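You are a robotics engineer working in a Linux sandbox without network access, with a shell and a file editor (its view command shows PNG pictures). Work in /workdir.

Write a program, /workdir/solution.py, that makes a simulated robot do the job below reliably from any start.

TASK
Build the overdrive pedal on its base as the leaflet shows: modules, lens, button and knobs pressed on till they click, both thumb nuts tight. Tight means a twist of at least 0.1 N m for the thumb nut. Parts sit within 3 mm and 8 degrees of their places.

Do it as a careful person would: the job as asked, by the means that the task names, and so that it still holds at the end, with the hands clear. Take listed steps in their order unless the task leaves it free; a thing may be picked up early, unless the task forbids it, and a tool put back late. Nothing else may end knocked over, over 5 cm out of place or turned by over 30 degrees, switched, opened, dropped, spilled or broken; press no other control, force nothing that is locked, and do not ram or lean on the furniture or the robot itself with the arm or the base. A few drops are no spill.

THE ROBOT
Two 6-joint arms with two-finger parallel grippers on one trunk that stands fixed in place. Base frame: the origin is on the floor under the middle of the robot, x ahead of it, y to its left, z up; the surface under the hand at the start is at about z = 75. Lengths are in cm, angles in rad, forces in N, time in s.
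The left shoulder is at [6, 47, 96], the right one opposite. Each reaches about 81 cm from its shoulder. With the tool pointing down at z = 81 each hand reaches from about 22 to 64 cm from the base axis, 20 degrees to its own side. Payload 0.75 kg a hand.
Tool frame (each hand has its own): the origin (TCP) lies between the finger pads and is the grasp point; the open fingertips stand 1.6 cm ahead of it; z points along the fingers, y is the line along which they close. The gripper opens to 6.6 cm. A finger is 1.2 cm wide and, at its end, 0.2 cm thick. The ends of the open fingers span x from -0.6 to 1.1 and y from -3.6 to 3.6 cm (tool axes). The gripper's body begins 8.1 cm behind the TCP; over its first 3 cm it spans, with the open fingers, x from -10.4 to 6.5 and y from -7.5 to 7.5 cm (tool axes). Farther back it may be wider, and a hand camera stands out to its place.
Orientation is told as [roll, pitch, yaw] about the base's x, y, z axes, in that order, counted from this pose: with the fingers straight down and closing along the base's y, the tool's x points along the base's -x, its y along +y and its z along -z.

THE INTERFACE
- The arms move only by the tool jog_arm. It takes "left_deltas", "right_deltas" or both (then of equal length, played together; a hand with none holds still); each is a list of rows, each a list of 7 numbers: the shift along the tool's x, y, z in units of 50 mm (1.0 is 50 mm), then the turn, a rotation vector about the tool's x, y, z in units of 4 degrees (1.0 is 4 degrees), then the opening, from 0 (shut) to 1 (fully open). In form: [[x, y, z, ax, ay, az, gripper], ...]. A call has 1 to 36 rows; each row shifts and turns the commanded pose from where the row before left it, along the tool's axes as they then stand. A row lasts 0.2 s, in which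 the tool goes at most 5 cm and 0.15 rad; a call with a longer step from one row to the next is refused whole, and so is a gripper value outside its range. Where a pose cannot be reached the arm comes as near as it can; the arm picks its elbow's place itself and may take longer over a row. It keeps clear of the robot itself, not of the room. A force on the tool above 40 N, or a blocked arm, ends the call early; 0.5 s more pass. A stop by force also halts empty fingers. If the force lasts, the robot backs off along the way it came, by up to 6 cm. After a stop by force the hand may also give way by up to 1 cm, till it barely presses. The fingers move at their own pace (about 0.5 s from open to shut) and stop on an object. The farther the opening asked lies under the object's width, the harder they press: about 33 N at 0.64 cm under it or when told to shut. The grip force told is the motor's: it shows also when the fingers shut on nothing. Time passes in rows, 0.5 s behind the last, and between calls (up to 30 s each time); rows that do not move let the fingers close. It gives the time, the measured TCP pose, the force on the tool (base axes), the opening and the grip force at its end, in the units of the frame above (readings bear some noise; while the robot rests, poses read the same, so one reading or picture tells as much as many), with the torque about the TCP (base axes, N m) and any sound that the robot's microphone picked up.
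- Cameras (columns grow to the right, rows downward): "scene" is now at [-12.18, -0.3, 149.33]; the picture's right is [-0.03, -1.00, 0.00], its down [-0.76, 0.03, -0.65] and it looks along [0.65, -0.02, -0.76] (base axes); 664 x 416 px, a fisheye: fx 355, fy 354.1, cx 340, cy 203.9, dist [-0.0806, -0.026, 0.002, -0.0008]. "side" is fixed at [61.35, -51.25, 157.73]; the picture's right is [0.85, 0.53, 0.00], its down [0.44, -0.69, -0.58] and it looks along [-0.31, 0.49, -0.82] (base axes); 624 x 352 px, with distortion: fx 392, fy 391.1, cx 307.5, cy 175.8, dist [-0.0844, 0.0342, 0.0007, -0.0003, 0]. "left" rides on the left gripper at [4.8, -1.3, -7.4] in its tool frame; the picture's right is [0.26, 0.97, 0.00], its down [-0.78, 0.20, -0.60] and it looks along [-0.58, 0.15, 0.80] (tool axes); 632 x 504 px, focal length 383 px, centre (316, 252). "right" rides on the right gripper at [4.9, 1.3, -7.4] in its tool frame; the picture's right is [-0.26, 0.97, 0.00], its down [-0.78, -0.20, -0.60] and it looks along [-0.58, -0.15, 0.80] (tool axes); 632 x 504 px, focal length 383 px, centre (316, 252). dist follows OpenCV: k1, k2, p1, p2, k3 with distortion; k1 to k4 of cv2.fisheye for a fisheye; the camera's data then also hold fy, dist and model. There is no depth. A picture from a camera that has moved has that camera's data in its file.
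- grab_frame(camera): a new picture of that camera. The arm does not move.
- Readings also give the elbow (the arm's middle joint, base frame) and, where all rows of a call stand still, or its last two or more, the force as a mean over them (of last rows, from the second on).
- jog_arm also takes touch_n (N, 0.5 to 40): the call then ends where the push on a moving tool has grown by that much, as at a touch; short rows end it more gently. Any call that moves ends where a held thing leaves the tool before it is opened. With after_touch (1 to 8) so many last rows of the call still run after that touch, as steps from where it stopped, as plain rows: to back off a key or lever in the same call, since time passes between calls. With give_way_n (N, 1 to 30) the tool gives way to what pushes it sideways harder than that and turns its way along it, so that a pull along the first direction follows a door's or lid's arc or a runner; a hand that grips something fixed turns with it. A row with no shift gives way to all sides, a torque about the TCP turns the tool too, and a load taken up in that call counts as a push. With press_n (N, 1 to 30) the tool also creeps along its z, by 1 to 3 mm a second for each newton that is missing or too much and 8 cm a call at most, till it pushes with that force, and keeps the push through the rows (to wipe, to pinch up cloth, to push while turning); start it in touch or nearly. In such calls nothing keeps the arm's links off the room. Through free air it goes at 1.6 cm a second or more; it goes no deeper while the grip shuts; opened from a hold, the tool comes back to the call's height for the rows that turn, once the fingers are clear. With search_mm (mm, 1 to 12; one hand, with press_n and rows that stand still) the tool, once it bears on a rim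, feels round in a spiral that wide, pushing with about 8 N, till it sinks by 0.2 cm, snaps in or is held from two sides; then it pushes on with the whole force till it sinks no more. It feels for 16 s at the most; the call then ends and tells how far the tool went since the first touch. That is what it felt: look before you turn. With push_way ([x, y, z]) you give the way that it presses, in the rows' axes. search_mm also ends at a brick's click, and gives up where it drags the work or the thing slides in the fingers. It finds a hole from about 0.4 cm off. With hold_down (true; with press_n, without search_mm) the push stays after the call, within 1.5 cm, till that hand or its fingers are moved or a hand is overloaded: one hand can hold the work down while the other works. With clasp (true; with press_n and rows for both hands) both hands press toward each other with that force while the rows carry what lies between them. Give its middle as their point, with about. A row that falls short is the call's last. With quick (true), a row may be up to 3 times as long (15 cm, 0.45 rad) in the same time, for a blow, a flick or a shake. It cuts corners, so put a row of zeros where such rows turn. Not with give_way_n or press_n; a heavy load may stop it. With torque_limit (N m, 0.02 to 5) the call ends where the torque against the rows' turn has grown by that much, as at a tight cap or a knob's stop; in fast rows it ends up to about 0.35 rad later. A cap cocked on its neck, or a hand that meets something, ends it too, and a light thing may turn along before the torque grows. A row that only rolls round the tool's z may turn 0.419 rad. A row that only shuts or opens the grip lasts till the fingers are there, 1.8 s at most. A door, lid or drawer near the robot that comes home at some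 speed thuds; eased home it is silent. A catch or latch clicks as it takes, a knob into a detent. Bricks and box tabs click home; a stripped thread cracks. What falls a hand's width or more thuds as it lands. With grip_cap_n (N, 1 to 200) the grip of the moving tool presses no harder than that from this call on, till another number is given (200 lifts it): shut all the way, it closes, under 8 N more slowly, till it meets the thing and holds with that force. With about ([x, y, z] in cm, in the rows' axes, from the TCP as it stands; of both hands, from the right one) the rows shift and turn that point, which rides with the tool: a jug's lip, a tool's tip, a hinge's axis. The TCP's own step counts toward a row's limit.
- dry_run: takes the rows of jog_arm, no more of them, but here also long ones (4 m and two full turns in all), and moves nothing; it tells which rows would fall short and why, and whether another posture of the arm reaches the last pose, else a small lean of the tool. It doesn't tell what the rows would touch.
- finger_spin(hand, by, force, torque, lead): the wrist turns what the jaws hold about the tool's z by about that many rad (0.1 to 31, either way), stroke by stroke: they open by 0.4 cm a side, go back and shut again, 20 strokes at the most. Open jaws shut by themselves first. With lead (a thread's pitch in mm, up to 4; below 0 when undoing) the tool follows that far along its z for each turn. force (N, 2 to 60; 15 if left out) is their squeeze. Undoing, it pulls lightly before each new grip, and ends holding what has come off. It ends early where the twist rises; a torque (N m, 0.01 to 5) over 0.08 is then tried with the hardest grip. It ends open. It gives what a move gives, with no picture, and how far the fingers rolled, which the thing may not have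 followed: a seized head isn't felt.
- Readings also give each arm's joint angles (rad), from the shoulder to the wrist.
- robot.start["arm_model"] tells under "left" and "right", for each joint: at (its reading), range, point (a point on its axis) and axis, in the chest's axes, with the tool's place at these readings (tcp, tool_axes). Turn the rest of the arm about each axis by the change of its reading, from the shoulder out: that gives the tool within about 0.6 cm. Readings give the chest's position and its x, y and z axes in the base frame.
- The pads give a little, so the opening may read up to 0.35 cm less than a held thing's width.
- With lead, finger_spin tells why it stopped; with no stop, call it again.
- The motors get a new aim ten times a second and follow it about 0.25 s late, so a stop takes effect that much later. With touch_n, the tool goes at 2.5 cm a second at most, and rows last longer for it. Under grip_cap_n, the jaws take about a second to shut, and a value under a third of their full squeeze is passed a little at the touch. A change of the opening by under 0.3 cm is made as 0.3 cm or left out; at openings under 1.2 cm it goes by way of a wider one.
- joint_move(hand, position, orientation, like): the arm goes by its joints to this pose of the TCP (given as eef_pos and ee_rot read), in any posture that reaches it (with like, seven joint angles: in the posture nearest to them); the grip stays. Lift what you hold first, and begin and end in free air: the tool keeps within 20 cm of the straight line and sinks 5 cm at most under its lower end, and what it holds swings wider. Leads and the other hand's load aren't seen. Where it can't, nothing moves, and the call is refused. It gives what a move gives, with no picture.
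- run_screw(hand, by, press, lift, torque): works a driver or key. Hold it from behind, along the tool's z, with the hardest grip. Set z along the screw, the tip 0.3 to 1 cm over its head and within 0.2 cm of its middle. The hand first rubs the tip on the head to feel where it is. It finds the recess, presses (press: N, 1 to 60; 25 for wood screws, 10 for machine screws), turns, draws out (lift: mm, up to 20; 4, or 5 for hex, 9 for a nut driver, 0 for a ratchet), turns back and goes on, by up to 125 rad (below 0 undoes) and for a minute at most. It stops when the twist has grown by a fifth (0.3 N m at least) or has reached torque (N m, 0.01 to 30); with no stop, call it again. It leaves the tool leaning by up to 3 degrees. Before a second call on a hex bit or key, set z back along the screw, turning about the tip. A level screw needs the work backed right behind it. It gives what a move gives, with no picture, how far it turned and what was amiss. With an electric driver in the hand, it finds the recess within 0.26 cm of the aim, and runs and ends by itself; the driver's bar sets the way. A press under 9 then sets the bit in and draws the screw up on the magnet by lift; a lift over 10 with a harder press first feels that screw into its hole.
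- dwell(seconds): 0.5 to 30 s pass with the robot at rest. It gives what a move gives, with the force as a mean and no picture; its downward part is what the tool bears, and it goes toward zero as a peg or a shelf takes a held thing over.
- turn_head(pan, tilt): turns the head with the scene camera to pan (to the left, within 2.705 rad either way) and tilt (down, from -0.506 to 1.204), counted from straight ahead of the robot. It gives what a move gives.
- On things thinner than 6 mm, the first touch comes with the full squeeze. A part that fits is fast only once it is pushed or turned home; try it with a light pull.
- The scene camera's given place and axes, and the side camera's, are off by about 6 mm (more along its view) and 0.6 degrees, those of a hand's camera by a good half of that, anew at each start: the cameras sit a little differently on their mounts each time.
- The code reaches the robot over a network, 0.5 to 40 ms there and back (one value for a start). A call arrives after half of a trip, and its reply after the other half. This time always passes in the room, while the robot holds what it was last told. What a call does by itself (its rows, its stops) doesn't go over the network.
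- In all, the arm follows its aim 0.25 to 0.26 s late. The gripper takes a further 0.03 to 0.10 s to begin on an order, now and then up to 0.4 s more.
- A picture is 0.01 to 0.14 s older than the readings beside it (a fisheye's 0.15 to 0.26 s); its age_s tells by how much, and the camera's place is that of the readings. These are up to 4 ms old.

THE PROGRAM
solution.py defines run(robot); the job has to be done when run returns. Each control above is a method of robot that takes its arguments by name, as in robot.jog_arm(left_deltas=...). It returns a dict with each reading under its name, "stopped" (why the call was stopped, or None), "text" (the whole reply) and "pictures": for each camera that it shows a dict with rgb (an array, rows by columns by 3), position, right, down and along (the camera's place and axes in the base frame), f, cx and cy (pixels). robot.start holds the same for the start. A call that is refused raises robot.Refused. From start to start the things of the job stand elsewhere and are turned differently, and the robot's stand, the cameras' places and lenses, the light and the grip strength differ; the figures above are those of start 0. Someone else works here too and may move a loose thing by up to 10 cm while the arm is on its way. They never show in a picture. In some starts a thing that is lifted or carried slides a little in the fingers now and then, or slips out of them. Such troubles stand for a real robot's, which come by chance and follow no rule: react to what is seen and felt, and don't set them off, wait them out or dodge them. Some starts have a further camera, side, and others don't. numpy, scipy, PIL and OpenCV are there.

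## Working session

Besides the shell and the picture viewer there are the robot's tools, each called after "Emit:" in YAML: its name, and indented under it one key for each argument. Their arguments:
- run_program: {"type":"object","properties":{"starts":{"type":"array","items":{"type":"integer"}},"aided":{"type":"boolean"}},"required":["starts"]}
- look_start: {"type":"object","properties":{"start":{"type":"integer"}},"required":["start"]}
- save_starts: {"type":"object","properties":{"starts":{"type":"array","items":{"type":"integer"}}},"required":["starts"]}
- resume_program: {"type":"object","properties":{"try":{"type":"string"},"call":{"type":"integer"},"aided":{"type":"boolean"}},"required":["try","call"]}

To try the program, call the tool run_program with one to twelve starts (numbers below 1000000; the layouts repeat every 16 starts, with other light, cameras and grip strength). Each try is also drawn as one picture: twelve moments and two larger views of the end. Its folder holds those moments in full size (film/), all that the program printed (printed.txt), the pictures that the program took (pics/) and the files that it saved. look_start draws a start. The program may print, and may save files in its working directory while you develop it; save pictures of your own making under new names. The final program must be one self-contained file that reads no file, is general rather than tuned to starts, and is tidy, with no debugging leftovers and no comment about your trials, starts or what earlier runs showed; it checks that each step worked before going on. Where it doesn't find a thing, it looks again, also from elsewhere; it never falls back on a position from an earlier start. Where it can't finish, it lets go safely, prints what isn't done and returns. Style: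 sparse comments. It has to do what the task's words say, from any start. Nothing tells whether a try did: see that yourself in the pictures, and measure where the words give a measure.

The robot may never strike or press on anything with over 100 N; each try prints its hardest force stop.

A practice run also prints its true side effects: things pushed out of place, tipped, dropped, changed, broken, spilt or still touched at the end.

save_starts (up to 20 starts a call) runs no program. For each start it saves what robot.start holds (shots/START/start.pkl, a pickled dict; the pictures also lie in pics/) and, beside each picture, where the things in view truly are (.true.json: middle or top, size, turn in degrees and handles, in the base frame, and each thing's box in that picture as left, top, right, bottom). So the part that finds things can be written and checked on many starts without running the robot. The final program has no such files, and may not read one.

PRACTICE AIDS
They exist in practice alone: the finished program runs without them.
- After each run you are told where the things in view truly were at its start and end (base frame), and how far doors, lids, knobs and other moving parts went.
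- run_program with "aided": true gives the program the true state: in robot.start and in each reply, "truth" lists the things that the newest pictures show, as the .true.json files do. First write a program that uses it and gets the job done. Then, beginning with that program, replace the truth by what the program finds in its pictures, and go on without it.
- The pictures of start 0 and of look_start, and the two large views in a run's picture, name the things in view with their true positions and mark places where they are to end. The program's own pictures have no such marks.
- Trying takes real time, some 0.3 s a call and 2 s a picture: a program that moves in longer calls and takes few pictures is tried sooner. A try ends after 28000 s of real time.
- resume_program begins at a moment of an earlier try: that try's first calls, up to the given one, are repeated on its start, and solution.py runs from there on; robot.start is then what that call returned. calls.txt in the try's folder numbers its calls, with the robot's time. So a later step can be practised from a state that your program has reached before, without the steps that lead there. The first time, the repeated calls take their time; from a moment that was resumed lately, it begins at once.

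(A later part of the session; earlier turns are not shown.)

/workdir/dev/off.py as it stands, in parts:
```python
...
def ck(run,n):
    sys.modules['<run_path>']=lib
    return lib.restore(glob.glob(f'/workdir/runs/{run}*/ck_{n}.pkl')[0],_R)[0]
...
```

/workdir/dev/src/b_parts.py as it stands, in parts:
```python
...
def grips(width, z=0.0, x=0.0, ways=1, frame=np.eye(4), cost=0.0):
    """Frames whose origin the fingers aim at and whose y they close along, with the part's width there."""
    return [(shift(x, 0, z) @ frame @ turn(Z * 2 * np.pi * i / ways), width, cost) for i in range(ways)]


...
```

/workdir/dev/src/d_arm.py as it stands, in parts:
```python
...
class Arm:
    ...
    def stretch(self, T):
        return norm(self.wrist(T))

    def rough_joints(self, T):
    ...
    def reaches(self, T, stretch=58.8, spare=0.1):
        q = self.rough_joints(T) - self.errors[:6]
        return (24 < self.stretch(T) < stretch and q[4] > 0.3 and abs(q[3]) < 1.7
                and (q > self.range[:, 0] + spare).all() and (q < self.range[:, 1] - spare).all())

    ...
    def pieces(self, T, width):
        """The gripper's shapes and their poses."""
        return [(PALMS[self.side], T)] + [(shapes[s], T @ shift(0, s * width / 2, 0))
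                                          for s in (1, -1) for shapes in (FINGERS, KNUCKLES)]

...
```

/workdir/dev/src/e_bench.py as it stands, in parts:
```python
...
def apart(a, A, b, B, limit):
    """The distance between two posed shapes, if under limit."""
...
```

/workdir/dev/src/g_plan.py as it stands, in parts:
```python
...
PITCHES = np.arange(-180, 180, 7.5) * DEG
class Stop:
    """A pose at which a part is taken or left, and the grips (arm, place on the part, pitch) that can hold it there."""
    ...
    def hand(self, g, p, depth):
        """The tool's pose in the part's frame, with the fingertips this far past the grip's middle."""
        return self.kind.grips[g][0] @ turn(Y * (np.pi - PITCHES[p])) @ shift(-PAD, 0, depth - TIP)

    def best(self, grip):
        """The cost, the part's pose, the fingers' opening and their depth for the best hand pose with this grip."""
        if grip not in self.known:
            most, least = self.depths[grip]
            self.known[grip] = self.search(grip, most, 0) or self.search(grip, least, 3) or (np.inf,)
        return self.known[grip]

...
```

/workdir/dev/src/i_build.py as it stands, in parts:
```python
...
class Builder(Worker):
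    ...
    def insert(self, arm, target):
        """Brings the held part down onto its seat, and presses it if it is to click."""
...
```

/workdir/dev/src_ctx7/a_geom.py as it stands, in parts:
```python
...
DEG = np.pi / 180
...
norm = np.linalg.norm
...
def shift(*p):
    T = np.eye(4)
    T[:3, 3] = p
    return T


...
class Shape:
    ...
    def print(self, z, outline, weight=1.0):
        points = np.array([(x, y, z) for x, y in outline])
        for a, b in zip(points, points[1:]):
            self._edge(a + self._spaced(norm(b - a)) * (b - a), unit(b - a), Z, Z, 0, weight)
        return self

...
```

```bash
cd /workdir; cat dev/src/i_build.py; cat dev/devhead.py dev/x1.py
```

```text
# ---------------------------------------------------------------- putting parts in their places

# where to try next, in cm from the measured place, when a part does not go in
TRIALS = [np.zeros(3)] * 4 + [r * np.array([np.cos(a), np.sin(a), 0])
                              for r, n, first in ((0.08, 4, 0), (0.15, 6, 0.5)) for a in first + np.arange(n) * 2 * np.pi / n]
LEANS = np.array([0, 15, 20, 25, 30, 35, 40]) * DEG


class Builder(Worker):
    def watch(self, arm, target):
        """Brings the free hand's camera to where it sees the held part and its place from the side."""
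        watcher, thing, ranks = self.other(arm), arm.held, []
        pose = shift(0, 0, self.step.entry) @ target
        centre, hand = apply(pose, thing.shape.middle) - Z, pose @ inv(arm.hold)
        ray = unit(centre - (hand @ arm.mount)[:3, 3])
        pedal = np.vstack([apply(t.pose, t.shape.points[::7]) for t in self.fixed()])
        for yaw, pitch, distance in itertools.product(np.arange(-40, 141, 15) * DEG, (20 * DEG, 35 * DEG), (17, 21, 26)):
            T = self.viewpoint(watcher, centre, distance, hand_pose(-watcher.side * yaw, pitch), 25 * DEG)
            if watcher.reaches(T, 57.5):
                eye = T @ watcher.mount
                screens = [(shape, inv(eye) @ P, 0.2) for shape, P in watcher.pieces(T, 6.6)[1:] + arm.pieces(hand, arm.width)]
                view = View(np.zeros((504, 632, 3)), 383, np.array([316, 252]), eye, screens, None)
                part = view.shows(apply(inv(eye) @ pose, thing.shape.points[::5]), self.in_way(view, [thing])).mean()
                across = norm(np.cross(ray, unit(centre - eye[:3, 3])))
                ranks.append((part * view.shows(apply(inv(eye), pedal)).mean() * across / distance, T))
        for rank, T in sorted(ranks, key=lambda rank: -rank[0]):
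            here, gaps = arm.q, []
            for arm.q in (arm.joints(target @ inv(arm.hold)), here):
                gaps.append(self.between(watcher, T, 6.6))
            if min(gaps) >= 0.5 and self.room(watcher, T, 6.6) >= 1.5 and (path := self.route(watcher, T, 6.6)):
                watcher.opening, watcher.trim, watcher.anchored = 6.6, np.eye(4), False
                if not watcher.follow(path):
                    log('  watcher at', T[:3, 3], np.arctan2(-T[1, 0], -T[0, 0]) / DEG, -np.arcsin(T[2, 0]) / DEG, rank * 100)
                    return watcher
        return None

    def locate(self, arm, loose=1.0):
        """Measures where the held part is on what is to carry it, from both hands' pictures."""
        thing, fixed = arm.held, self.fixed()
        arms = [arm, self.watcher] if self.watcher else [arm]
        views = [self.look(a) for a in arms]
        bodies = [(NEST, self.base.pose, "nest"), (PLATE, self.base.pose, "base")] + [
            (t.shape, t.pose, t.kind if t.sort.big else t.step.carrier) for t in fixed if t.step]
        free = sorted({owner for _, _, owner in bodies} - {self.step.carrier})
        play, pedal = np.array([0.04, 0.04, 0.02, 0.01, 0.002, 0.003]), inv(self.base.pose)

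        def cameras(x):
            return [self.base.pose @ inv(twist(doubt @ y)) @ pedal @ view.pose
                    for view, doubt, y in zip(views, doubts, x[6:].reshape(-1, 6))]

        def place(x):
            eyes = cameras(x)
            moves = {owner: self.base.pose @ twist(y * play) @ pedal for owner, y in zip(free, x.reshape(-1, 6)[1 + len(arms):])}
            poses = [eyes[0] @ inv(arm.mount) @ nudge(arm.hold, x[:6] * slack)]
            poses += [moves.get(owner, np.eye(4)) @ pose for _, pose, owner in bodies]
            return [back @ pose for back in map(inv, eyes) for pose in poses]

        terms = [(view, shape) for view in views for shape in [thing.shape] + [body[0] for body in bodies]]
        for again in (False, True):
            doubts = [np.linalg.cholesky(self.calibration.doubt(a)) for a in arms]
            slack = np.array([0.05, 0.015, 0.04, 0.003, 0.01, 0.003]) * (4 if again else loose)
            fit = Fit(terms, place, np.ones(6 * (1 + len(arms) + len(free))), (10, 6, 4, 3) if loose > 1 else (8, 4, 3),
                      hiding=lambda view: self.in_way(view, fixed + [thing]), faith=0.4)
            before = thing.pose
            arm.hold = nudge(arm.hold, fit.x[:6] * slack)
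            for a, view, eye in zip(arms, views, cameras(fit.x)):
                self.trim(a, eye)
                view.pose = eye
            log('  locate', np.round(fit.support[::len(bodies) + 1], 2), np.round(fit.seen[::len(bodies) + 1]), np.average(fit.support, weights=fit.seen), np.round(np.reshape(fit.seen, (len(arms), -1))[:, 1:].sum(1)),
                'moved', gap(before, thing.pose)[:3] * 10, 'hold', fit.x[:6] * slack * np.repeat((10, 1 / DEG), 3))
            support, seen = fit.support[::len(bodies) + 1], fit.seen[::len(bodies) + 1]
            if again or sum(seen) < 12 or np.average(support, weights=seen) > 0.5:
                return
            self.regauge(arm, views)

    def pecks(self, arm, target, entry):
        """Tries to lower the held part over its pins, allowing for earlier misses; yields whenever it is past their tips."""
        thing, lead = arm.held, np.zeros(6)
        spots = np.array([(x, 0, 0) for x in POSTS]) * thing.sort.big
        aside = 0.18 * unit(np.cross(Z, target[:3, 3] - arm.shoulder))
        for n, trial in enumerate(TRIALS):
            goal = shift(*trial + Z * entry) @ target
            T = nudge(goal, lead) @ inv(arm.hold)
            way = [shift(0, 0, max((apply(goal, spots) - apply(thing.pose, spots))[:, 2].max() + 0.5, 0)) @ arm.tool(),
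                   shift(*aside + Z * 0.65) @ T, *(shift(0, 0, height) @ T for height in (0.45, 0.2, -0.4))]
            arm.follow([arm.joints(P) for P in way], 0.12, free=False)
            self.locate(arm)
            log('   PECK', trial[:2] * 10, lead[[0, 1, 5]] * (10, 10, 1 / DEG), gap(shift(0, 0, entry) @ target, thing.pose) * np.repeat((10, 1 / DEG), 3), where(thing), arm.force)
            lead -= np.clip(gap(goal, thing.pose), -0.4, 0.4) * (1, 1, 0, 0, 0, thing.sort.big) * max(0.9 / (1 + 0.6 * n), 0.4)
            if (apply(thing.pose, spots) - apply(target, spots))[:, 2].max() < entry - 0.12:
                yield

    def tucks(self, arm, target, entry):
        """Tries to set a box into its frame: one corner goes in first and is drawn to the walls, then the box is levelled."""
        thing = arm.held
        size, centre = thing.sort.size[:2], target[:3, 3] + Z * thing.sort.foot
        sides = target[:3, :2] * size / 2

        def pose(signs, outward, height, tilt):
            ways = unit(sides.T) * np.array(signs)[:, None]
            corner = centre + sides @ signs
            tipped = turn(np.cross(Z, (tilt / size) @ ways))
            return shift(*corner + outward * ways.sum(0) + Z * height) @ tipped @ shift(*-corner) @ target @ inv(arm.hold)

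        corners = [signs for signs in itertools.product((1, -1), repeat=2) if arm.reaches(pose(signs, 0, entry, 0.3), 59.5)]
        corners.sort(key=lambda signs: arm.stretch(pose(signs, 0, entry, 0.3)))
        for signs, draw in zip((corners[:1] * 2 + corners) * 2, itertools.cycle((0.16, 0.1, 0.22))):
            if (low := target[2, 3] + entry + 0.4 - thing.pose[2, 3]) > 0:
                arm.line(shift(0, 0, low) @ arm.tool(), 0.3, free=False)
            arm.line(pose(signs, -0.15, entry + 0.4, 0.3), 0.5)
            self.locate(arm)
            log('   above', gap(pose(signs, -0.15, entry + 0.4, 0.3), arm.tool()) * np.repeat((10, 1 / DEG), 3), where(thing), signs)
            dip = pose(signs, -0.15, entry - 0.22, 0.3)
            arm.line(dip, 0.15, free=False)
            log('   dip', gap(dip, arm.tool())[:3] * 10, arm.force)
            level = entry - 0.22 + np.clip(gap(arm.tool(), dip)[2], -0.2, 0.1)
            way = [(-0.1, level, 0.3), (draw, level, 0.3),
                   *((draw, level - 0.1, tilt) for tilt in (0.25, 0.2, 0.15, 0.1, 0.05, 0)), (0.08, level - 0.2, 0)]
            arm.follow([arm.joints(pose(signs, *point)) for point in way], 0.15, free=False)
            self.locate(arm)
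            log('   TUCK', gap(shift(0, 0, entry) @ target, thing.pose) * np.repeat((10, 1 / DEG), 3), where(thing), arm.force)
            if thing.pose[2, 3] - target[2, 3] < entry - 0.05 and lean(inv(target) @ thing.pose) < 0.12 / size.max() + 0.03:
                yield

    def lower(self, arm, target, height):
        """Lets the held part down along its guides, to a height over its place; where it sticks, it is eased to and fro."""
        inward = unit((arm.shoulder - target[:3, 3]) * (1, 1, 0))
        for ease in (0.04, 0.16, 0.28, -0.06, 0.1):
            T = shift(*inward * ease + Z * height) @ target @ inv(arm.hold)
            left = gap(T, arm.tool())[2]
            if ease != 0.04:
                arm.line(shift(0, 0, left + 0.3) @ T, 0.25, free=False)
            while left > 0.12:
                before, goal = left, max(left - 0.8, -0.05)
                arm.line(shift(0, 0, goal) @ T, 0.25, free=False)
                left = gap(T, arm.tool())[2]
                log('   lower', ease, gap(target, arm.held.pose) * np.repeat((10, 1 / DEG), 3), arm.force)
                if left - goal > 0.6 * (before - goal) or arm.force[2] > 7:
                    break
            if left < 0.25:
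                return

    def press(self, arm, most):
        """Pushes down harder and harder, till something clicks."""
        force, gain, before = 0, 1.2, arm.tool()
        for goal in (most / 3, most * 2 / 3, most * 0.87, most):
            if not arm.clicked and before[2, 3] - arm.tool()[2, 3] < 0.7:
                forces = np.linspace(force, goal / gain, 4)
                force = forces[-1]
                stopped = arm.push([*forces[1:], force])
                log('   push', force, gap(before, arm.tool()) * np.repeat((10, 1 / DEG), 3), arm.force, stopped, arm.clicked)
                if stopped:
                    break
                gain = np.clip((gain + arm.force[2] / force) / 2, 0.8, 1.6) if goal > 13 else gain
        arm.relax()

    def thumb(self, arm, thing):
        """Presses on a part's top with the shut fingertips."""
        T = arm.tool()
        tip = np.array([PAD - np.clip(T[2, 0] * 4, -0.4, 0.4), 0, TIP])
        T = shift(*thing.centre + Z * thing.sort.size[2] / 2 - apply(T, tip)) @ T
        arm.grip(0)
        arm.settle(shift(0, 0, 0.4) @ T, 0.1, 3)
        arm.line(shift(0, 0, -0.1) @ T, 0.15, free=False)
        self.press(arm, 35)
        arm.line(shift(0, 0, 2) @ T, 0.7)

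    def stance(self, arm, target):
        """How far the hand can turn each way round a nut, its pose as a function of that turn, and its pitch."""
        out, best = np.arctan2(*(target[:3, 3] - arm.shoulder)[1::-1]), (0, None, 0)
        for pitch in LEANS:
            def pose(angle, height=0.0, pitch=pitch):
                return (shift(*target[:3, 3] + Z * (height + 0.45 * np.sin(pitch))) @ hand_pose(out - angle, pitch)
                        @ shift(-PAD * (0.3 if pitch == 0 else 1), 0, 0.3 - TIP))

            span = 0
            while span < 2.5 and all(arm.reaches(pose(a, 0.5), 58.5 if pitch else 59.2) for a in (span + 0.1, -span - 0.1)):
                span += 0.1
            best = max(best, (span, pose, pitch), key=lambda stance: stance[0])
            if span > 1.15:
                break
        if best[0] < 0.3:
            raise Trouble("a nut is out of reach")
        return best

    def screw(self, thing):
        """Runs a nut down its post, stroke by stroke, till it is tight."""
        arm = min(self.arms, key=lambda arm: norm(arm.shoulder - thing.centre))
        span, pose, pitch = self.stance(arm, thing.pose)
        log('   stance', span, pitch / DEG)

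        def swing(first, last, height, pace, **options):
            if pitch:
                return arm.follow([arm.joints(pose(a, height)) for a in np.linspace(first, last, 12)[1:]], 4 * pace, False, **options)
            return arm.roll(last - first, pace, **options)

        def stroke(reach, pace, torque):
            nonlocal angle, turned
            height = max(0.5 - 0.013 * turned, 0)
            swing(angle, -reach, height, 0.4)
            arm.settle(pose(-reach, height), 0.15, 3)
            start = arm.tool()
            arm.grip(0)
            caught = -0.3 < arm.width - 1.67 < 0.15
            if caught and not pitch and turned < 12:
                arm.push([4, 7])
            stopped = caught and swing(-reach, reach, height - 0.2, pace, torque_limit=torque)
            angle = reach if caught and not stopped else wrap(-gap(start, arm.tool())[5] - reach)
            turned += angle + reach
            log('   stroke', turned, stopped, gap(pose(-reach, height), start)[:3] * 10, gap(pose(angle, height), arm.tool())[:3] * 10, arm.force, arm.torque, (arm.aim - arm.q)[5] * 1e3, arm.width, where(thing))
            arm.grip(2.6)
            if not caught:
                arm.line(shift(0, 0, 2.5) @ arm.tool(), 1.0)
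                self.verify(thing, thing.step, [arm], height)
                raise Trouble("a nut was not caught")
            return stopped

        self.park(self.other(arm))
        self.travel(arm, pose(0, 2), 2.6)
        self.anchor(arm, self.look(arm), False)
        arm.line(pose(0, 0.5), 0.5)
        angle = turned = 0
        while turned < 11 * 2 * np.pi:
            if stroke(span, 0.25, 0.09):
                stroke(0.25, 0.04, 0.2)
                if stroke(0.3, 0.04, 0.11):
                    arm.line(shift(0, 0, 2.5) @ arm.tool(), 1.0)
                    return
        raise Trouble("a nut did not get tight")

    def insert(self, arm, target):
        """Brings the held part down onto its seat, and presses it if it is to click."""
        step, thing = self.step, arm.held
        self.locate(arm, 3)
        for height in (step.rise - 0.7, step.entry + 1.0) if step.kind == "cover" else (step.entry + 0.5,):
            log('   near', gap(target, thing.pose) * np.repeat((10, 1 / DEG), 3), where(thing))
            arm.line(shift(0, 0, height) @ target @ inv(arm.hold), 0.3)
            self.locate(arm)
        for _ in (self.pecks if thing.sort.round or thing.sort.big else self.tucks)(arm, target, step.entry):
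            self.lower(arm, target, step.halt)
            self.locate(arm)
            log('   down', gap(target, thing.pose) * np.repeat((10, 1 / DEG), 3), where(thing), arm.force)
            if step.clicks and thing.pose[2, 3] - target[2, 3] < step.halt + 0.3:
                self.press(arm, 28)
                if arm.clicked:
                    return
                self.locate(arm, 3)
                log('   pressed', gap(target, thing.pose) * np.repeat((10, 1 / DEG), 3), where(thing), arm.force)
            if thing.pose[2, 3] - target[2, 3] < min(step.halt + 0.25, step.entry - 0.07):
                return
        raise Trouble(f"the {thing.kind} did not go in")

    def verify(self, thing, step, arms, height):
        """Makes sure that a part which was let go of sits in its place."""
        views, target, thing.step = [], thing.pose, None
        for arm in arms:
            view = self.look(arm)
            self.anchor(arm, view, False)
            views.append(view.around(thing.centre, thing.shape.radius + 1.5))
        halted = shift(0, 0, height) @ target
        sigma = [0.15, 0.15, 0.25, 0.03, 0.03, 1e-4 if thing.sort.round else 0.03]
        pose, score = self.refit(thing.shape, halted, views, sigma, (8, 4, 3), thing)
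        off = norm(apply(pose, thing.shape.points) - apply(halted, thing.shape.points), axis=1).max()
        log('   verify', score, off * 10, gap(halted, pose) * np.repeat((10, 1 / DEG), 3), [v.doubt for v in views], where(thing))
        if score < 0.35:
            raise Lost(thing)
        if off > 0.35 + step.halt:
            thing.pose = pose
            raise Trouble(f"the {thing.kind} is not in its place")
        thing.step = step

    def mount(self, step, move):
        arm, target = move.arm, move.target
        thing, arm.clicked = arm.held, False
        self.trying = arm, target @ inv(move.hold)
        self.travel(arm, shift(0, 0, step.rise) @ target @ inv(arm.hold))
        self.watcher = self.watch(arm, target)
        self.insert(arm, target)
        height = thing.pose[2, 3] - target[2, 3]
        self.let_go(arm, move.release, max(step.rise, 2.2))
        thing.pose = target
        if step.clicks and not arm.clicked and (height > 0.12 or not thing.sort.flips):
            self.thumb(arm, thing)
        if step.clicks and not arm.clicked:
            if "module" in thing.kind:
                thing.sort, thing.pose = thing.sort.oriented, self.place_of(step) @ turn(X * np.pi)
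            self.trying = None
            raise Trouble(f"the {thing.kind} did not click")
        if step.clicks:
            thing.step = step
        else:
            self.verify(thing, step, [a for a in (arm, self.watcher) if a], step.halt)
        log('   DONE', thing.kind, where(thing))

    def free_hands(self):
        """Puts down what the hands hold, and lifts them clear."""
        for arm in self.arms:
            if arm.held:
                move, thing = self.move, arm.held
                if self.on_pedal(thing.pose) and (low := self.place_of(self.step)[2, 3] + self.step.rise - thing.pose[2, 3]) > 0:
                    arm.line(shift(0, 0, low) @ arm.tool(), 0.5, free=False)
                self.set_down(arm, *((move.target, move.release) if self.on_pedal(move.source) else (move.source, move.opening)))
            elif self.room(arm, arm.tool(), arm.width) < 1:
                self.let_go(arm, max(arm.opening, arm.width), 3)

    def persist(self, task, tries):
        """Works at a task till it is done; after trouble, the hands are freed and a part that went missing is sought."""
        lost = None
        for left in reversed(range(tries)):
            try:
                self.free_hands()
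                if lost:
                    thing, lost = lost, None
                    self.seek(thing)
                return task()
            except Exception as trouble:
                log('TROUBLE', trouble, '' if isinstance(trouble, Trouble) else traceback.format_exc())
                if not left:
                    raise Trouble(str(trouble)) from trouble
                if isinstance(trouble, Lost):
                    lost = trouble.thing
                elif self.trying:
                    self.failed.append(self.trying)
                self.trying = None

    def get_ready(self):
        self.base, self.calibration, self.mat, self.things = None, None, None, []
        self.survey(self.calibrate())

    def carry_out(self, step):
        self.step = step
        if not any(thing.step is step for thing in self.things):
            self.mount(step, self.fetch(step))
        if step.kind == "nut":
            self.screw(next(thing for thing in self.things if thing.step is step))

    def stand_clear(self):
        for arm in self.arms:
            self.park(arm)


def run(robot):
    builder, steps = Builder(robot), list(STEPS)
    try:
        builder.persist(builder.get_ready, 3)
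        while steps:
            builder.persist(lambda: builder.carry_out(steps[0]), 12)
            steps.pop(0)
        print("The pedal is built.")
    except Trouble as trouble:
        print(f"Stopped: {trouble}. Not done: {', '.join(step.kind for step in steps)}.")
    try:
        builder.persist(builder.stand_clear, 3)
    except Trouble as trouble:
        print(f"The hands are not clear: {trouble}.")


# ==== DEV
import pickle, time, traceback, os
np.set_printoptions(precision=2, suppress=True, linewidth=200)
LOGF = None
SHOTS = []
MOVES = []
T0 = time.time()
def log(*a):
    global LOGF
    if LOGF is None: LOGF = open('log.txt', 'w')
    print(f'[{time.time()-T0:.0f} c{Rec.n} p{len(SHOTS)}]', *[round(float(x), 2) if isinstance(x, (float, np.floating)) else x for x in a], file=LOGF, flush=True)
class Rec:
    n = 0; truth = None
    def __init__(s, r): s.r = r; s.start = r.start; s.Refused = r.Refused; Rec.truth = r.start.get('truth')
    def __getattr__(s, k):
        if k.startswith('__') or k == 'r': raise AttributeError(k)
        def f(**kw):
            o = getattr(s.r, k)(**kw); Rec.n += 1
            if o.get('truth'): Rec.truth = o['truth']
            extra = [l for l in o['text'].split('\n') if not l.startswith(('clock', 'left_', 'right_', 'chest', 'head pan', 'truth', 'stops so far')) and 'joints allow' not in l]
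            if k != 'grab_frame' and (o.get('stopped') or any(l.strip() for l in extra)): log('  <', k, {a: b for a, b in kw.items() if 'deltas' not in a}, o.get('stopped'), ' / '.join(extra)[:400])
            return o
        return f
_look = Bench.look
def look(self, arm, picture=None):
    v = _look(self, arm, picture)
    cv2.imwrite(f'im{len(SHOTS):04d}.png', v.rgb[..., ::-1])
    SHOTS.append(dict(arm=arm.name, q=arm.q, slack=arm.slack, width=arm.width, pose=v.pose, view=v, truth=Rec.truth, call=Rec.n, balance=v.balance, mount=arm.mount,
        other=(self.other(arm).tool(), self.other(arm).width), things=[(t.kind, t.pose) for t in self.things], held=[(a.name, a.held.kind, a.hold) for a in self.arms if a.held]))
    for s in SHOTS[:-4]:
        if 'view' in s: s['final'] = s.pop('view').pose
    return v
Bench.look = look
def dump():
    pickle.dump(MOVES, open('moves.pkl', 'wb'))
    pickle.dump([{**{k: v for k, v in s.items() if k != 'view'}, **({'final': s['view'].pose} if 'view' in s else {})} for s in SHOTS], open('shots.pkl', 'wb'))
def describe(m):
    out=[]
    for P in (m.source, m.target):
        T=P@inv(m.hold);out.append(f'({T[0,3]:.1f},{T[1,3]:.1f}) yaw {np.arctan2(-T[1,0],-T[0,0])/DEG:.0f} pitch {-np.arcsin(T[2,0])/DEG:.0f} st {m.arm.stretch(T):.1f}')
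    return ' -> '.join(out)+f' w {m.width} open {m.opening:.1f} hold {m.hold[:3,3].round(2)}'
VERBOSE=False
import sys, types, io
def _named():
    d={('s',k):v for k,v in SHAPES.items()};d.update({('k',k):v for k,v in KINDS.items()});d.update({('o',k):v.oriented for k,v in KINDS.items()});d.update({('p',i):v for i,v in enumerate(STEPS)});d.update({('g',k):globals()[k] for k in('BASE','RAILS','PEG','PLATE','NEST','TRUNK')});return d
class _P(pickle.Pickler):
    def persistent_id(s,o):
        if isinstance(o,Rec): return ('r',0)
        if isinstance(o,(View,Fit,Stop)): return ('n',getattr(o,'seated',None))
        if isinstance(o,type) and o.__name__ in globals() and globals()[o.__name__] is o: return ('c',o.__name__)
        if isinstance(o,(Shape,Kind,Step)):
            for k,v in _named().items():
                if v is o: return k
def checkpoint(b,name,**extra):
    _P(open(f'ck_{name}.pkl','wb')).dump((Rec.n,b,extra));log('CHECKPOINT',name,'call',Rec.n);dump()
def restore(path,robot):
    rec=Rec(robot)
    class U(pickle.Unpickler):
        def persistent_load(s,k): return rec if k[0]=='r' else types.SimpleNamespace(seated=k[1]) if k[0]=='n' else globals()[k[1]] if k[0]=='c' else _named()[tuple(k)]
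    Rec.n,b,extra=U(open(path,'rb')).load();b.__class__=globals().get('Builder',Worker)
    for t in b.things:
        if 'sort' not in t.__dict__:
            t.sort=KINDS.get(t.kind);t.step=None
            if t.fitted: t.step=min((s for s in STEPS if s.kind==t.kind),key=lambda s:norm(b.place_of(s)[:3,3]-t.pose[:3,3]));t.pose=b.place_of(t.step)
    if 'failed' not in b.__dict__: b.failed=[];b.trying=None;b.things.append(Thing('trunk',shift(*b.arms[0].shoulder*(1,0,1)),TRUNK))
    for a in b.arms:
        if 'gain' not in a.__dict__: a.gain=0.5;a.clicked=False;a.clasp=a.width
    return b,extra
def truth(*names):
    return [(t['name'][-12:],t['centre'],t.get('yaw'),t.get('tilt'),t.get('foot_top_z')) for t in Rec.truth or [] if any(n in t['name'] for n in names)]
def guarded(f):
    def run(robot):
        global T0; T0 = time.time()
        try: f(robot)
        except Exception: log(traceback.format_exc()); print(traceback.format_exc()[-400:])
        dump(); import resource; print(round(time.time() - T0), 's; cpu', round(time.process_time()), 'MB', resource.getrusage(0).ru_maxrss // 1000)
    return run
NAMES = dict(battery='battery', board='board', cover='cover', nut='nut', lens='lens', button='button', knob='knob')
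def where(thing):
    n = 'module' if 'module' in thing.kind else thing.kind
    c = [t for t in Rec.truth or [] if n in t['name'] and 'centre' in t]
    if not c: return None
    t = min(c, key=lambda t: norm(np.array(t['centre']) - thing.centre))
    return ('T', t['centre'], t.get('yaw'), t.get('tilt'))
_run, _carry, _ready = run, Builder.carry_out, Builder.get_ready
def carry_out(self, step):
    _carry(self, step); i = STEPS.index(step) + 1; checkpoint(self, str(i), done=i)
def get_ready(self):
    _ready(self); checkpoint(self, '0')
Builder.carry_out, Builder.get_ready = carry_out, get_ready
@guarded
def run(robot):
    if 'RESUME' not in globals():
        del STEPS[LAST:]
        return _run(Rec(robot))
    b, e = restore(RESUME, robot)
    for step in STEPS[e.get('done', 0):LAST]:
        b.persist(lambda: b.carry_out(step), 12)
```

```bash
cd /workdir; cat dev/src/f_find.py; cat dev/off.py; cat /tmp/t4.py /tmp/t6.py; cat dev/L dev/S
```

```text
# ---------------------------------------------------------------- finding the parts

# spots to look at: ahead of the pedal, out to the arm's side, and the camera's heading
TOURS = [[(-12, 3, 30), (-8, 14, 0), (-8, 25, 10), (-8, 37, 0), (5, 38, 0), (5, 30, 40), (5, 22, 0), (6, 12, 50), (3, 25, 90)],
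         [(-17, 2, 60), (-17, 14, 30), (-17, 26, 0), (-14, 40, -30), (0, 44, -40), (11, 36, -50), (12, 26, 70), (12, 14, -30),
          (10, 3, 30), (0, 4, 70), (-3, 14, -60)]]


class Chart:
    """Top views of the bench: how much the pictures agree that a colour lies at some height over each spot."""
    CELL = 0.2

    def __init__(self, bench, views, height, names, hiding=()):
        self.frame = bench.base.pose @ turn(Z * np.pi / 2)
        self.grid = np.stack(np.meshgrid(np.arange(-24, 18, self.CELL), np.arange(-52, 52, self.CELL), [0], indexing="ij"), -1)[:, :, 0]
        self.points = apply(self.frame, self.grid)
        self.points[..., 2] = bench.surface(self.points) + height
        self.weight, sums = 0, dict.fromkeys(names, 0)
        for view in views:
            small, back = view.cut((0, 0), view.size, 2), inv(view.pose)
            P = np.float32(apply(back, self.points))
            uv = small.pixel(P)
            weight = sample(small.map("clear"), uv) * ((uv > 1) & (uv < small.size - 2)).all(-1) * (P[..., 2] > 4)
            for thing in hiding:
                some = weight > 0
                weight[some] *= ~thing.shape.hides(apply(inv(thing.pose), view.pose[:3, 3]), apply(inv(thing.pose), self.points[some]))
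            weight *= (20 / np.maximum(norm(P, axis=-1), 20)) ** 3
            self.weight = self.weight + weight
            sums = {name: total + weight * sample(small.map(name), uv) for name, total in sums.items()}
        self.votes = {name: total / (self.weight + 0.1) for name, total in sums.items()}

    def peaks(self, name, length, width, least, most):
        """Spots and headings at which a patch of this size stands out."""
        n = int((length / 2 + 1.2) / self.CELL)
        u, v = np.mgrid[-n:n + 1, -n:n + 1] * self.CELL
        yaws, scores = np.arange(0, np.pi, 0.8 / length if length > 3 else 4), []
        for yaw in yaws:
            out = np.maximum(abs(u * np.cos(yaw) + v * np.sin(yaw)) - length / 2, abs(v * np.cos(yaw) - u * np.sin(yaw)) - width / 2)
            body, ring = out < -0.15, (out > 0.5) & (out < 1.1)
            scores.append(cv2.filter2D(self.votes[name], -1, body / body.sum() - 0.7 * ring / ring.sum()))
        score, near = np.max(scores, axis=0), int(width / self.CELL) * 2 + 1
        spots = np.argwhere((score == cv2.dilate(score, np.ones((near, near)))) & (score > least))
        return [(self.points[i, j], heading(self.frame) + yaws[np.argmax([s[i, j] for s in scores])])
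                for i, j in sorted(spots, key=lambda spot: -score[tuple(spot)])[:most]]


class Finder(Bench):
    def surface(self, points):
        """The height of what a part at these spots rests on."""
        if self.mat is None:
            return self.level(MAT) + 0 * points[..., 2]
        p = apply(inv(self.mat.pose), points)[..., :2]
        on = ((p > self.mat.shape.low[0, :2]) & (p < self.mat.shape.high[0, :2])).all(-1)
        height, p = np.where(on, MAT, TABLE), abs(apply(inv(self.base.pose), points))
        for thing in self.fixed():
            if thing is self.base or thing.sort.big:
                x, y, z = thing.shape.high[0]
                top = z + thing.pose[2, 3] - self.level(0)
                height = np.where((p[..., 0] < x) & (p[..., 1] < y), np.maximum(height, top), height)
        return self.level(height)

    def on_pedal(self, pose):
        return (abs(inv(self.base.pose) @ pose)[:2, 3] < (12, 4)).all()

    def find_mat(self, views):
        """Measures the mat, and sets out the zone behind it that the hands keep out of."""
        chart = Chart(self, views, 0, ["mat"])
        green = chart.votes["mat"] > 0.6
        xs, ys = chart.grid[green.sum(1) * Chart.CELL > 25, 0, 0], chart.grid[0, green.sum(0) * Chart.CELL > 8, 1]
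        if len(xs) < 50 or len(ys) < 100:
            raise Trouble("the mat was not made out")
        near, far, right, left = xs.min() - 0.55, xs.max() + 0.55, ys.min() - 0.55, ys.max() + 0.55
        self.mat = Thing("mat", chart.frame, Shape("wood", 50).box((near, far), (right, left), (TABLE, MAT)))
        low, tall = ([(far + x, y, z) for x, z in side for y in (-70, 70)] for side in (
            [(0.2, TABLE), (0.2, 1.8), (25, 9.5), (25, TABLE)], [(5, TABLE), (15, 42), (30, 42), (30, TABLE)]))
        self.things += [self.mat, Thing("low clutter", chart.frame, Shape("white", 500).block(low)),
                        Thing("tall clutter", chart.frame, Shape("white", 500).block(tall)),
                        Thing("trunk", shift(*self.arms[0].shoulder * (1, 0, 1)), TRUNK)]
        self.wall = np.inf
        log('mat', near, far, right, left)

    def best_views(self, views, centre, radius, most, thing=None):
        """Cuts from those views that show a spot best."""
        probes, ranks = centre + radius * 0.7 * np.array([0 * X, X, Y, -X, -Y, Z * 0.3]), []
        for view in views:
            P = apply(inv(view.pose), probes)
            share = view.shows(P).mean()
            share = share and view.shows(P, self.in_way(view, [thing]) if radius < 5 else ()).mean()
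            ranks.append(share ** 3 / max(norm(P[0]), 15) * (share > 0.4))
        return [views[i].around(centre, radius + 1.2) for i in np.argsort(ranks)[::-1][:most] if ranks[i] > 0]

    def refit(self, shape, pose, views, sigma, reach=(5, 3), thing=None):
        """Fits one shape to several views, each of which may be a little off; gives the pose and how well it fits."""
        def place(x):
            return [inv(view.pose) @ shift(*x[6 + 3 * i:9 + 3 * i]) @ nudge(pose, x[:6]) for i, view in enumerate(views)]

        fit = Fit([(view, shape) for view in views], place, np.r_[sigma, np.repeat([view.doubt for view in views], 3)], reach,
                  hiding=lambda view: self.in_way(view, [thing]))
        match = [view.scan(shape, view.pose @ T, 1)[0] for view, T in zip(views, fit.poses)]
        strain = (fit.x[6:] ** 2 / np.repeat([view.doubt for view in views], 3) ** 2).mean()
        score = np.average(np.add(fit.support, match), weights=np.add(fit.seen, 1e-6)) / 2 - 0.02 * min(strain, 5)
        return nudge(pose, fit.x[:6]), score

    def judge(self, kind, spot, views, yaw=None, reach=0.6, thing=None):
        """The best way in which a part of this kind could lie near a spot: its score and pose."""
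        shape, results = kind.shape, []
        floors = set(self.surface(spot + 0.7 * np.array([X, Y, -X, -Y])))
        floors = {self.level(MAT), self.level(MAT + 1)} if kind.name == "board" else floors
        for (rest, period), floor in itertools.product(kind.rests, floors):
            if yaw is None or rest[2, 2] < 0.5:
                yaws = np.arange(0, period - 0.01, min(0.5 / shape.radius, 0.3))
            else:
                yaws = yaw + np.add.outer([0, np.pi], np.array([-0.4, 0, 0.4]) / shape.radius).ravel()
            guesses = [slide(views[:4], shape, shift(*spot[:2], floor) @ turn(Z * a) @ rest, reach) for a in yaws]
            results += sorted(guesses, key=lambda guess: -guess[0])[:1 + (period > 4)]
        results.sort(key=lambda guess: -guess[0])
        best = -1, None
        for rough, pose in results[:4]:
            if rough > max(results[0][0] - 0.15, 0.3):
                pose, score = self.refit(shape, pose, views, [0.3, 0.3, 0.04, 0.01, 0.01, 0.15], thing=thing)
                score -= 0.04 * (pose[2, 2] < 0.5 and not kind.flips)
                log('   ', kind.name, pose[:3, 3], pose[2, :3].round(), rough, score) if VERBOSE else 0
                best = max(best, (score, pose), key=lambda guess: guess[0])
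        return best

    def taken(self, point, but=None):
        return any(t is not but and t.kind not in ("mat", "low clutter") and t.pose is not None and t.holds(point, 0.25)
                   for t in self.things)

    def find(self, wanted, views):
        """Gives a pose to as many of these things as the views show."""
        for big in (True, False):
            kinds = [kind for kind in KINDS.values() if kind.big == big and any(t.kind == kind.name for t in wanted)]
            if not kinds:
                continue
            hiding = [t for t in self.things if t.kind == "cover" and t.pose is not None]
            chart = Chart(self, views, 0.7 + big, {kind.paint for kind in kinds} | {"knots"}, hiding)
            found = []
            for kind in kinds:
                length, width = sorted(kind.size[:2], reverse=True)
                seeds = chart.peaks(kind.paint, length, width, 0.15, kind.count + 6 - 5 * big)
                if not big:
                    seeds += [s for s in chart.peaks("knots", 1.4, 1.4, 0.15, 60) if self.surface(s[0]) < self.level(MAT - 0.1)
                              and "spacer" in kind.name and all(norm(s[0] - p) > 0.5 for p, _ in seeds)]
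                for spot, yaw in seeds:
                    cuts = [] if self.taken(spot) else self.best_views(views, spot, kind.shape.radius, 5)
                    if len(cuts) > 1:
                        found.append((*self.judge(kind, spot, cuts, yaw if length > 3 else None, 1.2), kind))
            for score, pose, kind in sorted(found, key=lambda f: -f[0]):
                thing = next((t for t in wanted if t.kind == kind.name and t.pose is None), None)
                free = pose is not None and not self.taken(apply(pose, kind.shape.middle))
                if free and score > 0.3: log('found' if thing and score > 0.62 else '  rival', kind.name, score, pose[:3, 3], pose[2, :3].round(1))
                if thing and score > 0.62 and free:
                    thing.pose = pose

    def tour(self, arm, spots):
        views = [self.glance(arm, apply(self.base.pose, np.array([-y * arm.side, x, 0])), 26, hand_pose(-arm.side * yaw * DEG, -15 * DEG))
                 for x, y, yaw in spots]
        return [view for view in views if view]

    def search(self, things, tours):
        """Goes on tours till these things are found."""
        views = []
        for arm, spots in tours:
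            if any(thing.pose is None for thing in things):
                views += self.tour(arm, spots)
                self.find([thing for thing in things if thing.pose is None], views)

    def seek(self, thing):
        """Looks for a part round where it last was, then all over the bench."""
        tours = [(arm, spots) for spots in TOURS for arm in self.arms]
        if thing.pose is not None:
            arm = min(self.arms, key=lambda arm: norm(arm.shoulder - thing.centre))
            y, x = apply(inv(self.base.pose), thing.centre)[:2] * (-arm.side, 1)
            tours.sort(key=lambda tour: tour[0] is not arm)
            tours.insert(0, (arm, [(x - 5, y, 0), (x + 2, y + 5, 0), (x + 2, y - 5, 40), (x, y, 80), (x - 3, y, -40)]))
        thing.pose, thing.step, thing.sort = None, None, KINDS[thing.kind]
        self.search([thing], tours)
        if thing.pose is None:
            raise Trouble(f"a {thing.kind} was not found")

    def survey(self, views):
        for arm in sorted(self.arms, key=lambda arm: abs(arm.tool()[1, 3])):
            views += self.tour(arm, TOURS[0])
        self.find_mat(views)
        parts = [Thing(kind.name, None) for kind in KINDS.values() for _ in range(kind.count)]
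        self.things += parts
        self.find(parts, views)
        self.search(parts, [(arm, spots) for spots in TOURS[::-1] for arm in self.arms])
        board = next(t for t in parts if t.kind == "board")
        if board.pose is not None:
            self.things.append(Thing("rails", board.pose, RAILS))
        chart = Chart(self, views, 0.3, ["wood"])
        for spot, _ in chart.peaks("wood", 0.6, 0.6, 0.3, 30):
            if not self.taken(spot) and (self.surface(spot + 1.2 * np.array([X, Y, -X, -Y])) > self.level(MAT - 0.1)).all():
                self.things.append(Thing("peg", shift(*spot), PEG))
                log('peg', spot)
"offline: restore checkpoints against the current sources"
import sys;sys.path.insert(0,'/workdir/dev')
import lib
from lib import *
_src=open('/workdir/dev/devhead.py').read().replace('Bench.look = look','')
_log=lib.log
exec(_src,lib.__dict__); lib.log=_log
import __main__
class _R:
    start={}
    class Refused(Exception): pass
def ck(run,n):
    sys.modules['<run_path>']=lib
    return lib.restore(glob.glob(f'/workdir/runs/{run}*/ck_{n}.pkl')[0],_R)[0]
def quiet(): lib.log=lambda *a:0
def loud(): lib.log=_log
describe=lib.describe
import sys;n=int(sys.argv[3]);si=int(sys.argv[4]);sys.argv=sys.argv[:3]
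exec(open('/workdir/dev/t_lay.py').read())
b=layout(n,np.random.default_rng(seed*100+n))
step=STEPS[si];goal=b.place_of(step)
for st in STEPS[:si]:
    th=min((t for t in b.things if t.kind==st.kind and not t.step),key=lambda t:norm(t.centre-b.place_of(st)[:3,3]));th.pose=b.place_of(st);th.step=st
th=min((t for t in b.things if t.kind==step.kind and not t.step),key=lambda t:norm(t.centre-goal[:3,3]))
print(th.pose.round(2),[(t.kind,(t.centre-th.centre).round(1)) for t in b.things if norm(t.centre-th.centre)<8])
start=Stop(b,th,th.pose,2.5);end=Stop(b,th,goal,step.rise,True)
for nm,s in (('start',start),('end',end)):
    print(nm,s.floor,' '.join(f'{k[0].name[0]}{k[1]}:{PITCHES[k[2]]/DEG:.0f}={s.best(k)[0]:.1f}' for k in s.ways if s.best(k)[0]<1e9), len(s.ways))
import sys,pickle,numpy as np
np.set_printoptions(precision=1,suppress=True,linewidth=200)
M=pickle.load(open(f'/workdir/runs/{sys.argv[1]}/moves.pkl','rb'))
M=[m for m in M if m[0]==sys.argv[2]];print(len(M))
for i in range(int(sys.argv[3]),min(int(sys.argv[4]),len(M)),int(sys.argv[5])):
    n,start,goal,q,aim,side,ns,f,t=M[i];print(i,'aim-q',((aim-q)*1e3).round().astype(int),'short',((goal-q)*1e3).round().astype(int),'q',q,f)
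#!/bin/bash
# L [run] : show log of the newest run
d=$(ls -d /workdir/runs/${1:-*}* | tail -1); echo $d; grep -v "glance\|rival\|found\| peg " $d/log.txt | cut -c1-${W:-230} | sed 's/  */ /g; s/np.float64//g'
#!/bin/bash
# S run : one line per step
for d in /workdir/runs/$1*; do echo == $(basename $d); awk '/ move /{m=m" "substr($0,match($0,/(left|right) (final|stage)/),1) substr($0,match($0,/(final|stage)/),1)} /PECK|TUCK/{p++} /REGAUGE/{r++} /stroke/{k++} /lower (0.16|0.28|-0.06|0.1 )/{e++} /TROUBLE/{t=t" |"substr($0,index($0,"TROUBLE")+8,36)} /heard/&&!/snap/{t=t" H:"substr($0,index($0,"heard")+7,12)} /verify/{if($5<0.7||$6>2)v=v" v"$5"/"$6} /CHECKPOINT/{printf "%s:%s p%d%s%s%s%s%s%s; ", $5,m,p,(r?" reg"r:""),(e?" ease"e:""),(k?" str"k:""),v,t,""; p=0;r=0;k=0;e=0;m="";t="";v=""} END{print "\n  END",$1,m,t}' $d/log.txt; done
```

```bash
cd /workdir; W=200 dev/L 037_start25 | awk '/CHECKPOINT 6/{p=1} p' | head -40; cat > /tmp/t7.py <<'E'
import sys;sys.path.insert(0,'/workdir/dev')
from off import *
b=ck('037_start25',6)
print(b.base.pose.round(2), b.mat.shape.low,b.mat.shape.high)
th=[t for t in b.things if t.kind=='blue module'][0]
print(th.pose.round(2),[(t.kind,(t.centre-th.centre).round(1)) for t in b.things if t.pose is not None and norm(t.centre-th.centre)<8])
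for a in b.arms: print(a.name,a.shoulder,norm((th.centre-a.shoulder)[:2]))
s=Stop(b,th,th.pose,2.5)
print(len(s.ways))
for k in s.ways:
    arm=k[0]
    cost,pose=s.ways[k][0]
    T=pose@s.hand(k[1],k[2],s.depths[k][0])
    rooms={}
    for t in b.things:
        if t is th or t.pose is None: continue
        r=min(apart(sh,P,t.shape,t.pose,2) for sh,P in arm.pieces(T,th.sort.grips[k[1]][1]+.6))
        if r<0.5: rooms[t.kind]=round(r,2)
    print(arm.name,k[1],round(PITCHES[k[2]]/DEG),round(cost,1),'tilt',round(np.arccos(-T[2,2])/DEG),'st',round(arm.stretch(T),1),arm.reaches(T,59.2,.15),arm.reaches(shift(0,0,2.5)@T,59.2,.15),arm.rough_joints(T).round(2),s.best(k)[0],rooms)
E
python /tmp/t7.py
```

```text
[982 c399 p147] CHECKPOINT 6 call 399
[988 c401 p147] move knob right stage 3.34 (48.6,-0.9) yaw 45 pitch 15 st 57.6 -> (36.1,4.6) yaw 60 pitch 15 st 54.6 w 1.68 open 2.9 hold [0.39 0. 1.07] ('T', [47.7, -1.0, 76.8], -90.0, 0)
[996 c404 p148] sight knob 0.93 [ 0.1 0.07 -0.24 -0.09 0.3 -0. ] 0.05
[998 c406 p149] sight knob 0.97 [ 0.21 -0.05 -0.11 -0.13 0.18 -0. ] 0.15
[1005 c413 p149] at grip [ 0.43 1.15 2.07 0.2 -0.29 0.08]
[1006 c414 p149] gripped 1.59 1.68 33.1 [ 0.85 -0.4 -0.97 0.01 -0.19 0.01]
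[1008 c416 p150] gauge knob 0.55 79.19 [-1.77 -0.24 0.66 0.18 -1.92 -0.04] width 1.59
[1013 c418 p151] gauge knob 0.72 71.64 [-0.05 -0. -0.73 -0.01 1.32 0. ] width 1.59
[1019 c421 p151] set down [-0.8 -1.33 -2.41 -0.47 0.33 -0. ]
[1025 c423 p151] TROUBLE no grip reaches the blue module 
[1029 c423 p151] TROUBLE no grip reaches the blue module 
[1032 c423 p151] TROUBLE no grip reaches the blue module 
[1035 c423 p151] TROUBLE no grip reaches the blue module 
[1038 c423 p151] TROUBLE no grip reaches the blue module 
[1042 c423 p151] TROUBLE no grip reaches the blue module 
[1046 c423 p151] TROUBLE no grip reaches the blue module 
[1049 c423 p151] TROUBLE no grip reaches the blue module 
[1052 c423 p151] TROUBLE no grip reaches the blue module 
[1056 c423 p151] TROUBLE no grip reaches the blue module 
[1059 c423 p151] TROUBLE no grip reaches the blue module 
[1063 c423 p151] TROUBLE no grip reaches the blue module 
[[ 0.    1.    0.   43.51]
 [-1.    0.    0.   15.01]
 [ 0.    0.    1.   76.42]
 [ 0.    0.    0.    1.  ]] [[ -9.75 -45.75  -1.4 ]] [[12.35 45.75 -0.5 ]]
[[-0.05 -1.   -0.   54.68]
 [ 1.   -0.05 -0.   -0.95]
 [ 0.   -0.    1.   76.63]
 [ 0.    0.    0.    1.  ]] [('knob', array([-6.1, -0. ,  0.2])), ('blue module', array([0., 0., 0.]))]
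left [ 6.   46.98 96.01] 68.31352976170442
right [  6.   -47.02  96.01] 67.02654031321529
32
left 0 -135 1.7 tilt 45 st 58.3 False False [ 0.6   1.17  0.75  0.82  0.87 -1.35] inf {'mat': np.float64(0.21), 'low clutter': np.float64(-0.96)}
right 0 -135 2.0 tilt 45 st 58.6 False False [ 0.56  1.19  0.71  0.84  0.98 -1.46] inf {'mat': np.float64(0.21), 'low clutter': np.float64(-1.12), 'tall clutter': np.float64(-0.14)}
left 0 -128 1.7 tilt 52 st 57.3 False False [ 0.58  1.15  0.85  1.07  0.82 -1.59] inf {'mat': np.float64(0.21), 'low clutter': np.float64(-1.11)}
right 0 -128 1.9 tilt 53 st 57.8 False False [ 0.53  1.18  0.8   1.04  0.95 -1.65] inf {'mat': np.float64(0.21), 'low clutter': np.float64(-1.26), 'tall clutter': np.float64(-0.44), 'knob': np.float64(0.16)}
left 0 -52 2.4 tilt 52 st 57.1 False False [0.57 1.16 0.87 1.08 0.81 1.53] inf {'mat': np.float64(-0.44), 'low clutter': np.float64(-1.28), 'tall clutter': np.float64(0.31)}
right 0 -52 2.4 tilt 53 st 57.7 False False [0.53 1.18 0.81 1.05 0.95 1.47] inf {'mat': np.float64(-0.38), 'low clutter': np.float64(-1.62), 'tall clutter': np.float64(-0.71)}
left 0 -45 2.3 tilt 45 st 58.0 False False [0.6  1.16 0.78 0.84 0.85 1.76] inf {'mat': np.float64(0.21), 'low clutter': np.float64(-1.06)}
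right 0 -45 2.4 tilt 45 st 58.4 False False [0.56 1.18 0.74 0.85 0.97 1.66] inf {'mat': np.float64(0.21), 'low clutter': np.float64(-1.7), 'tall clutter': np.float64(-0.4)}
left 0 45 1.7 tilt 45 st 58.3 False False [ 0.6   1.17  0.75  0.82  0.87 -1.35] inf {'mat': np.float64(0.21), 'low clutter': np.float64(-0.96)}
right 0 45 2.0 tilt 45 st 58.6 False False [ 0.56  1.19  0.71  0.84  0.98 -1.46] inf {'mat': np.float64(0.21), 'low clutter': np.float64(-1.12), 'tall clutter': np.float64(-0.14)}
left 0 52 1.7 tilt 52 st 57.3 False False [ 0.58  1.15  0.85  1.07  0.82 -1.59] inf {'mat': np.float64(0.21), 'low clutter': np.float64(-1.11)}
right 0 52 2.0 tilt 53 st 57.8 False False [ 0.53  1.18  0.8   1.04  0.95 -1.65] inf {'mat': np.float64(0.21), 'low clutter': np.float64(-1.26), 'tall clutter': np.float64(-0.43), 'knob': np.float64(0.16)}
left 0 128 2.4 tilt 52 st 57.1 False False [0.57 1.16 0.87 1.08 0.81 1.53] inf {'mat': np.float64(-0.44), 'low clutter': np.float64(-1.28), 'tall clutter': np.float64(0.31)}
right 0 128 2.4 tilt 53 st 57.7 False False [0.53 1.18 0.81 1.05 0.95 1.47] inf {'mat': np.float64(-0.38), 'low clutter': np.float64(-1.62), 'tall clutter': np.float64(-0.71)}
left 0 135 2.3 tilt 45 st 58.0 False False [0.6  1.16 0.78 0.84 0.85 1.76] inf {'mat': np.float64(0.21), 'low clutter': np.float64(-1.06)}
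right 0 135 2.4 tilt 45 st 58.4 False False [0.56 1.18 0.74 0.85 0.97 1.66] inf {'mat': np.float64(0.21), 'low clutter': np.float64(-1.7), 'tall clutter': np.float64(-0.4)}
right 1 -142 1.6 tilt 38 st 57.9 False False [ 0.9   1.12  0.79 -0.64  0.87  1.18] inf {'mat': np.float64(0.21)}
right 1 -135 1.8 tilt 45 st 56.6 False True [ 0.93  1.09  0.92 -0.89  0.78  1.42] inf {'mat': np.float64(0.21)}
left 1 -128 3.0 tilt 53 st 58.6 False False [ 0.99  1.23  0.71 -1.02  0.94  1.57] inf {'base': np.float64(0.05), 'mat': np.float64(0.21), 'knob': np.float64(-0.24)}
right 1 -128 2.2 tilt 53 st 55.6 False True [ 0.96  1.08  1.01 -1.15  0.75  1.68] inf {'base': np.float64(0.05), 'mat': np.float64(0.21), 'knob': np.float64(0.05)}
left 1 -52 3.5 tilt 53 st 58.5 False False [ 1.    1.23  0.73 -1.03  0.94 -1.55] inf {'base': np.float64(-0.71), 'mat': np.float64(-0.34), 'knob': np.float64(0.3)}
right 1 -52 3.0 tilt 53 st 55.4 False True [ 0.96  1.08  1.03 -1.17  0.75 -1.44] inf {'base': np.float64(-0.71), 'mat': np.float64(-0.34), 'knob': np.float64(0.3)}
right 1 -45 2.5 tilt 45 st 56.3 False True [ 0.94  1.08  0.95 -0.91  0.77 -1.69] inf {'base': np.float64(0.21), 'mat': np.float64(0.22)}
right 1 -38 2.2 tilt 38 st 57.6 False True [ 0.91  1.11  0.83 -0.66  0.85 -1.93] inf {'mat': np.float64(0.22)}
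right 1 38 1.6 tilt 38 st 57.9 False False [ 0.9   1.12  0.79 -0.64  0.87  1.18] inf {'mat': np.float64(0.21)}
right 1 45 1.8 tilt 45 st 56.6 False True [ 0.93  1.09  0.92 -0.89  0.78  1.42] inf {'mat': np.float64(0.21)}
left 1 52 3.0 tilt 53 st 58.6 False False [ 0.99  1.23  0.71 -1.02  0.94  1.57] inf {'base': np.float64(0.05), 'mat': np.float64(0.21), 'knob': np.float64(-0.24)}
right 1 52 2.2 tilt 53 st 55.6 False True [ 0.96  1.08  1.01 -1.15  0.75  1.68] inf {'base': np.float64(0.05), 'mat': np.float64(0.21), 'knob': np.float64(0.05)}
left 1 128 3.5 tilt 53 st 58.5 False False [ 1.    1.23  0.73 -1.03  0.94 -1.55] inf {'base': np.float64(-0.71), 'mat': np.float64(-0.34), 'knob': np.float64(0.3)}
right 1 128 3.0 tilt 53 st 55.4 False True [ 0.96  1.08  1.03 -1.17  0.75 -1.44] inf {'base': np.float64(-0.71), 'mat': np.float64(-0.34), 'knob': np.float64(0.3)}
right 1 135 2.5 tilt 45 st 56.3 False True [ 0.94  1.08  0.95 -0.91  0.77 -1.69] inf {'base': np.float64(0.21), 'mat': np.float64(0.22)}
right 1 142 2.2 tilt 38 st 57.6 False True [ 0.91  1.11  0.83 -0.66  0.85 -1.93] inf {'mat': np.float64(0.22)}
```

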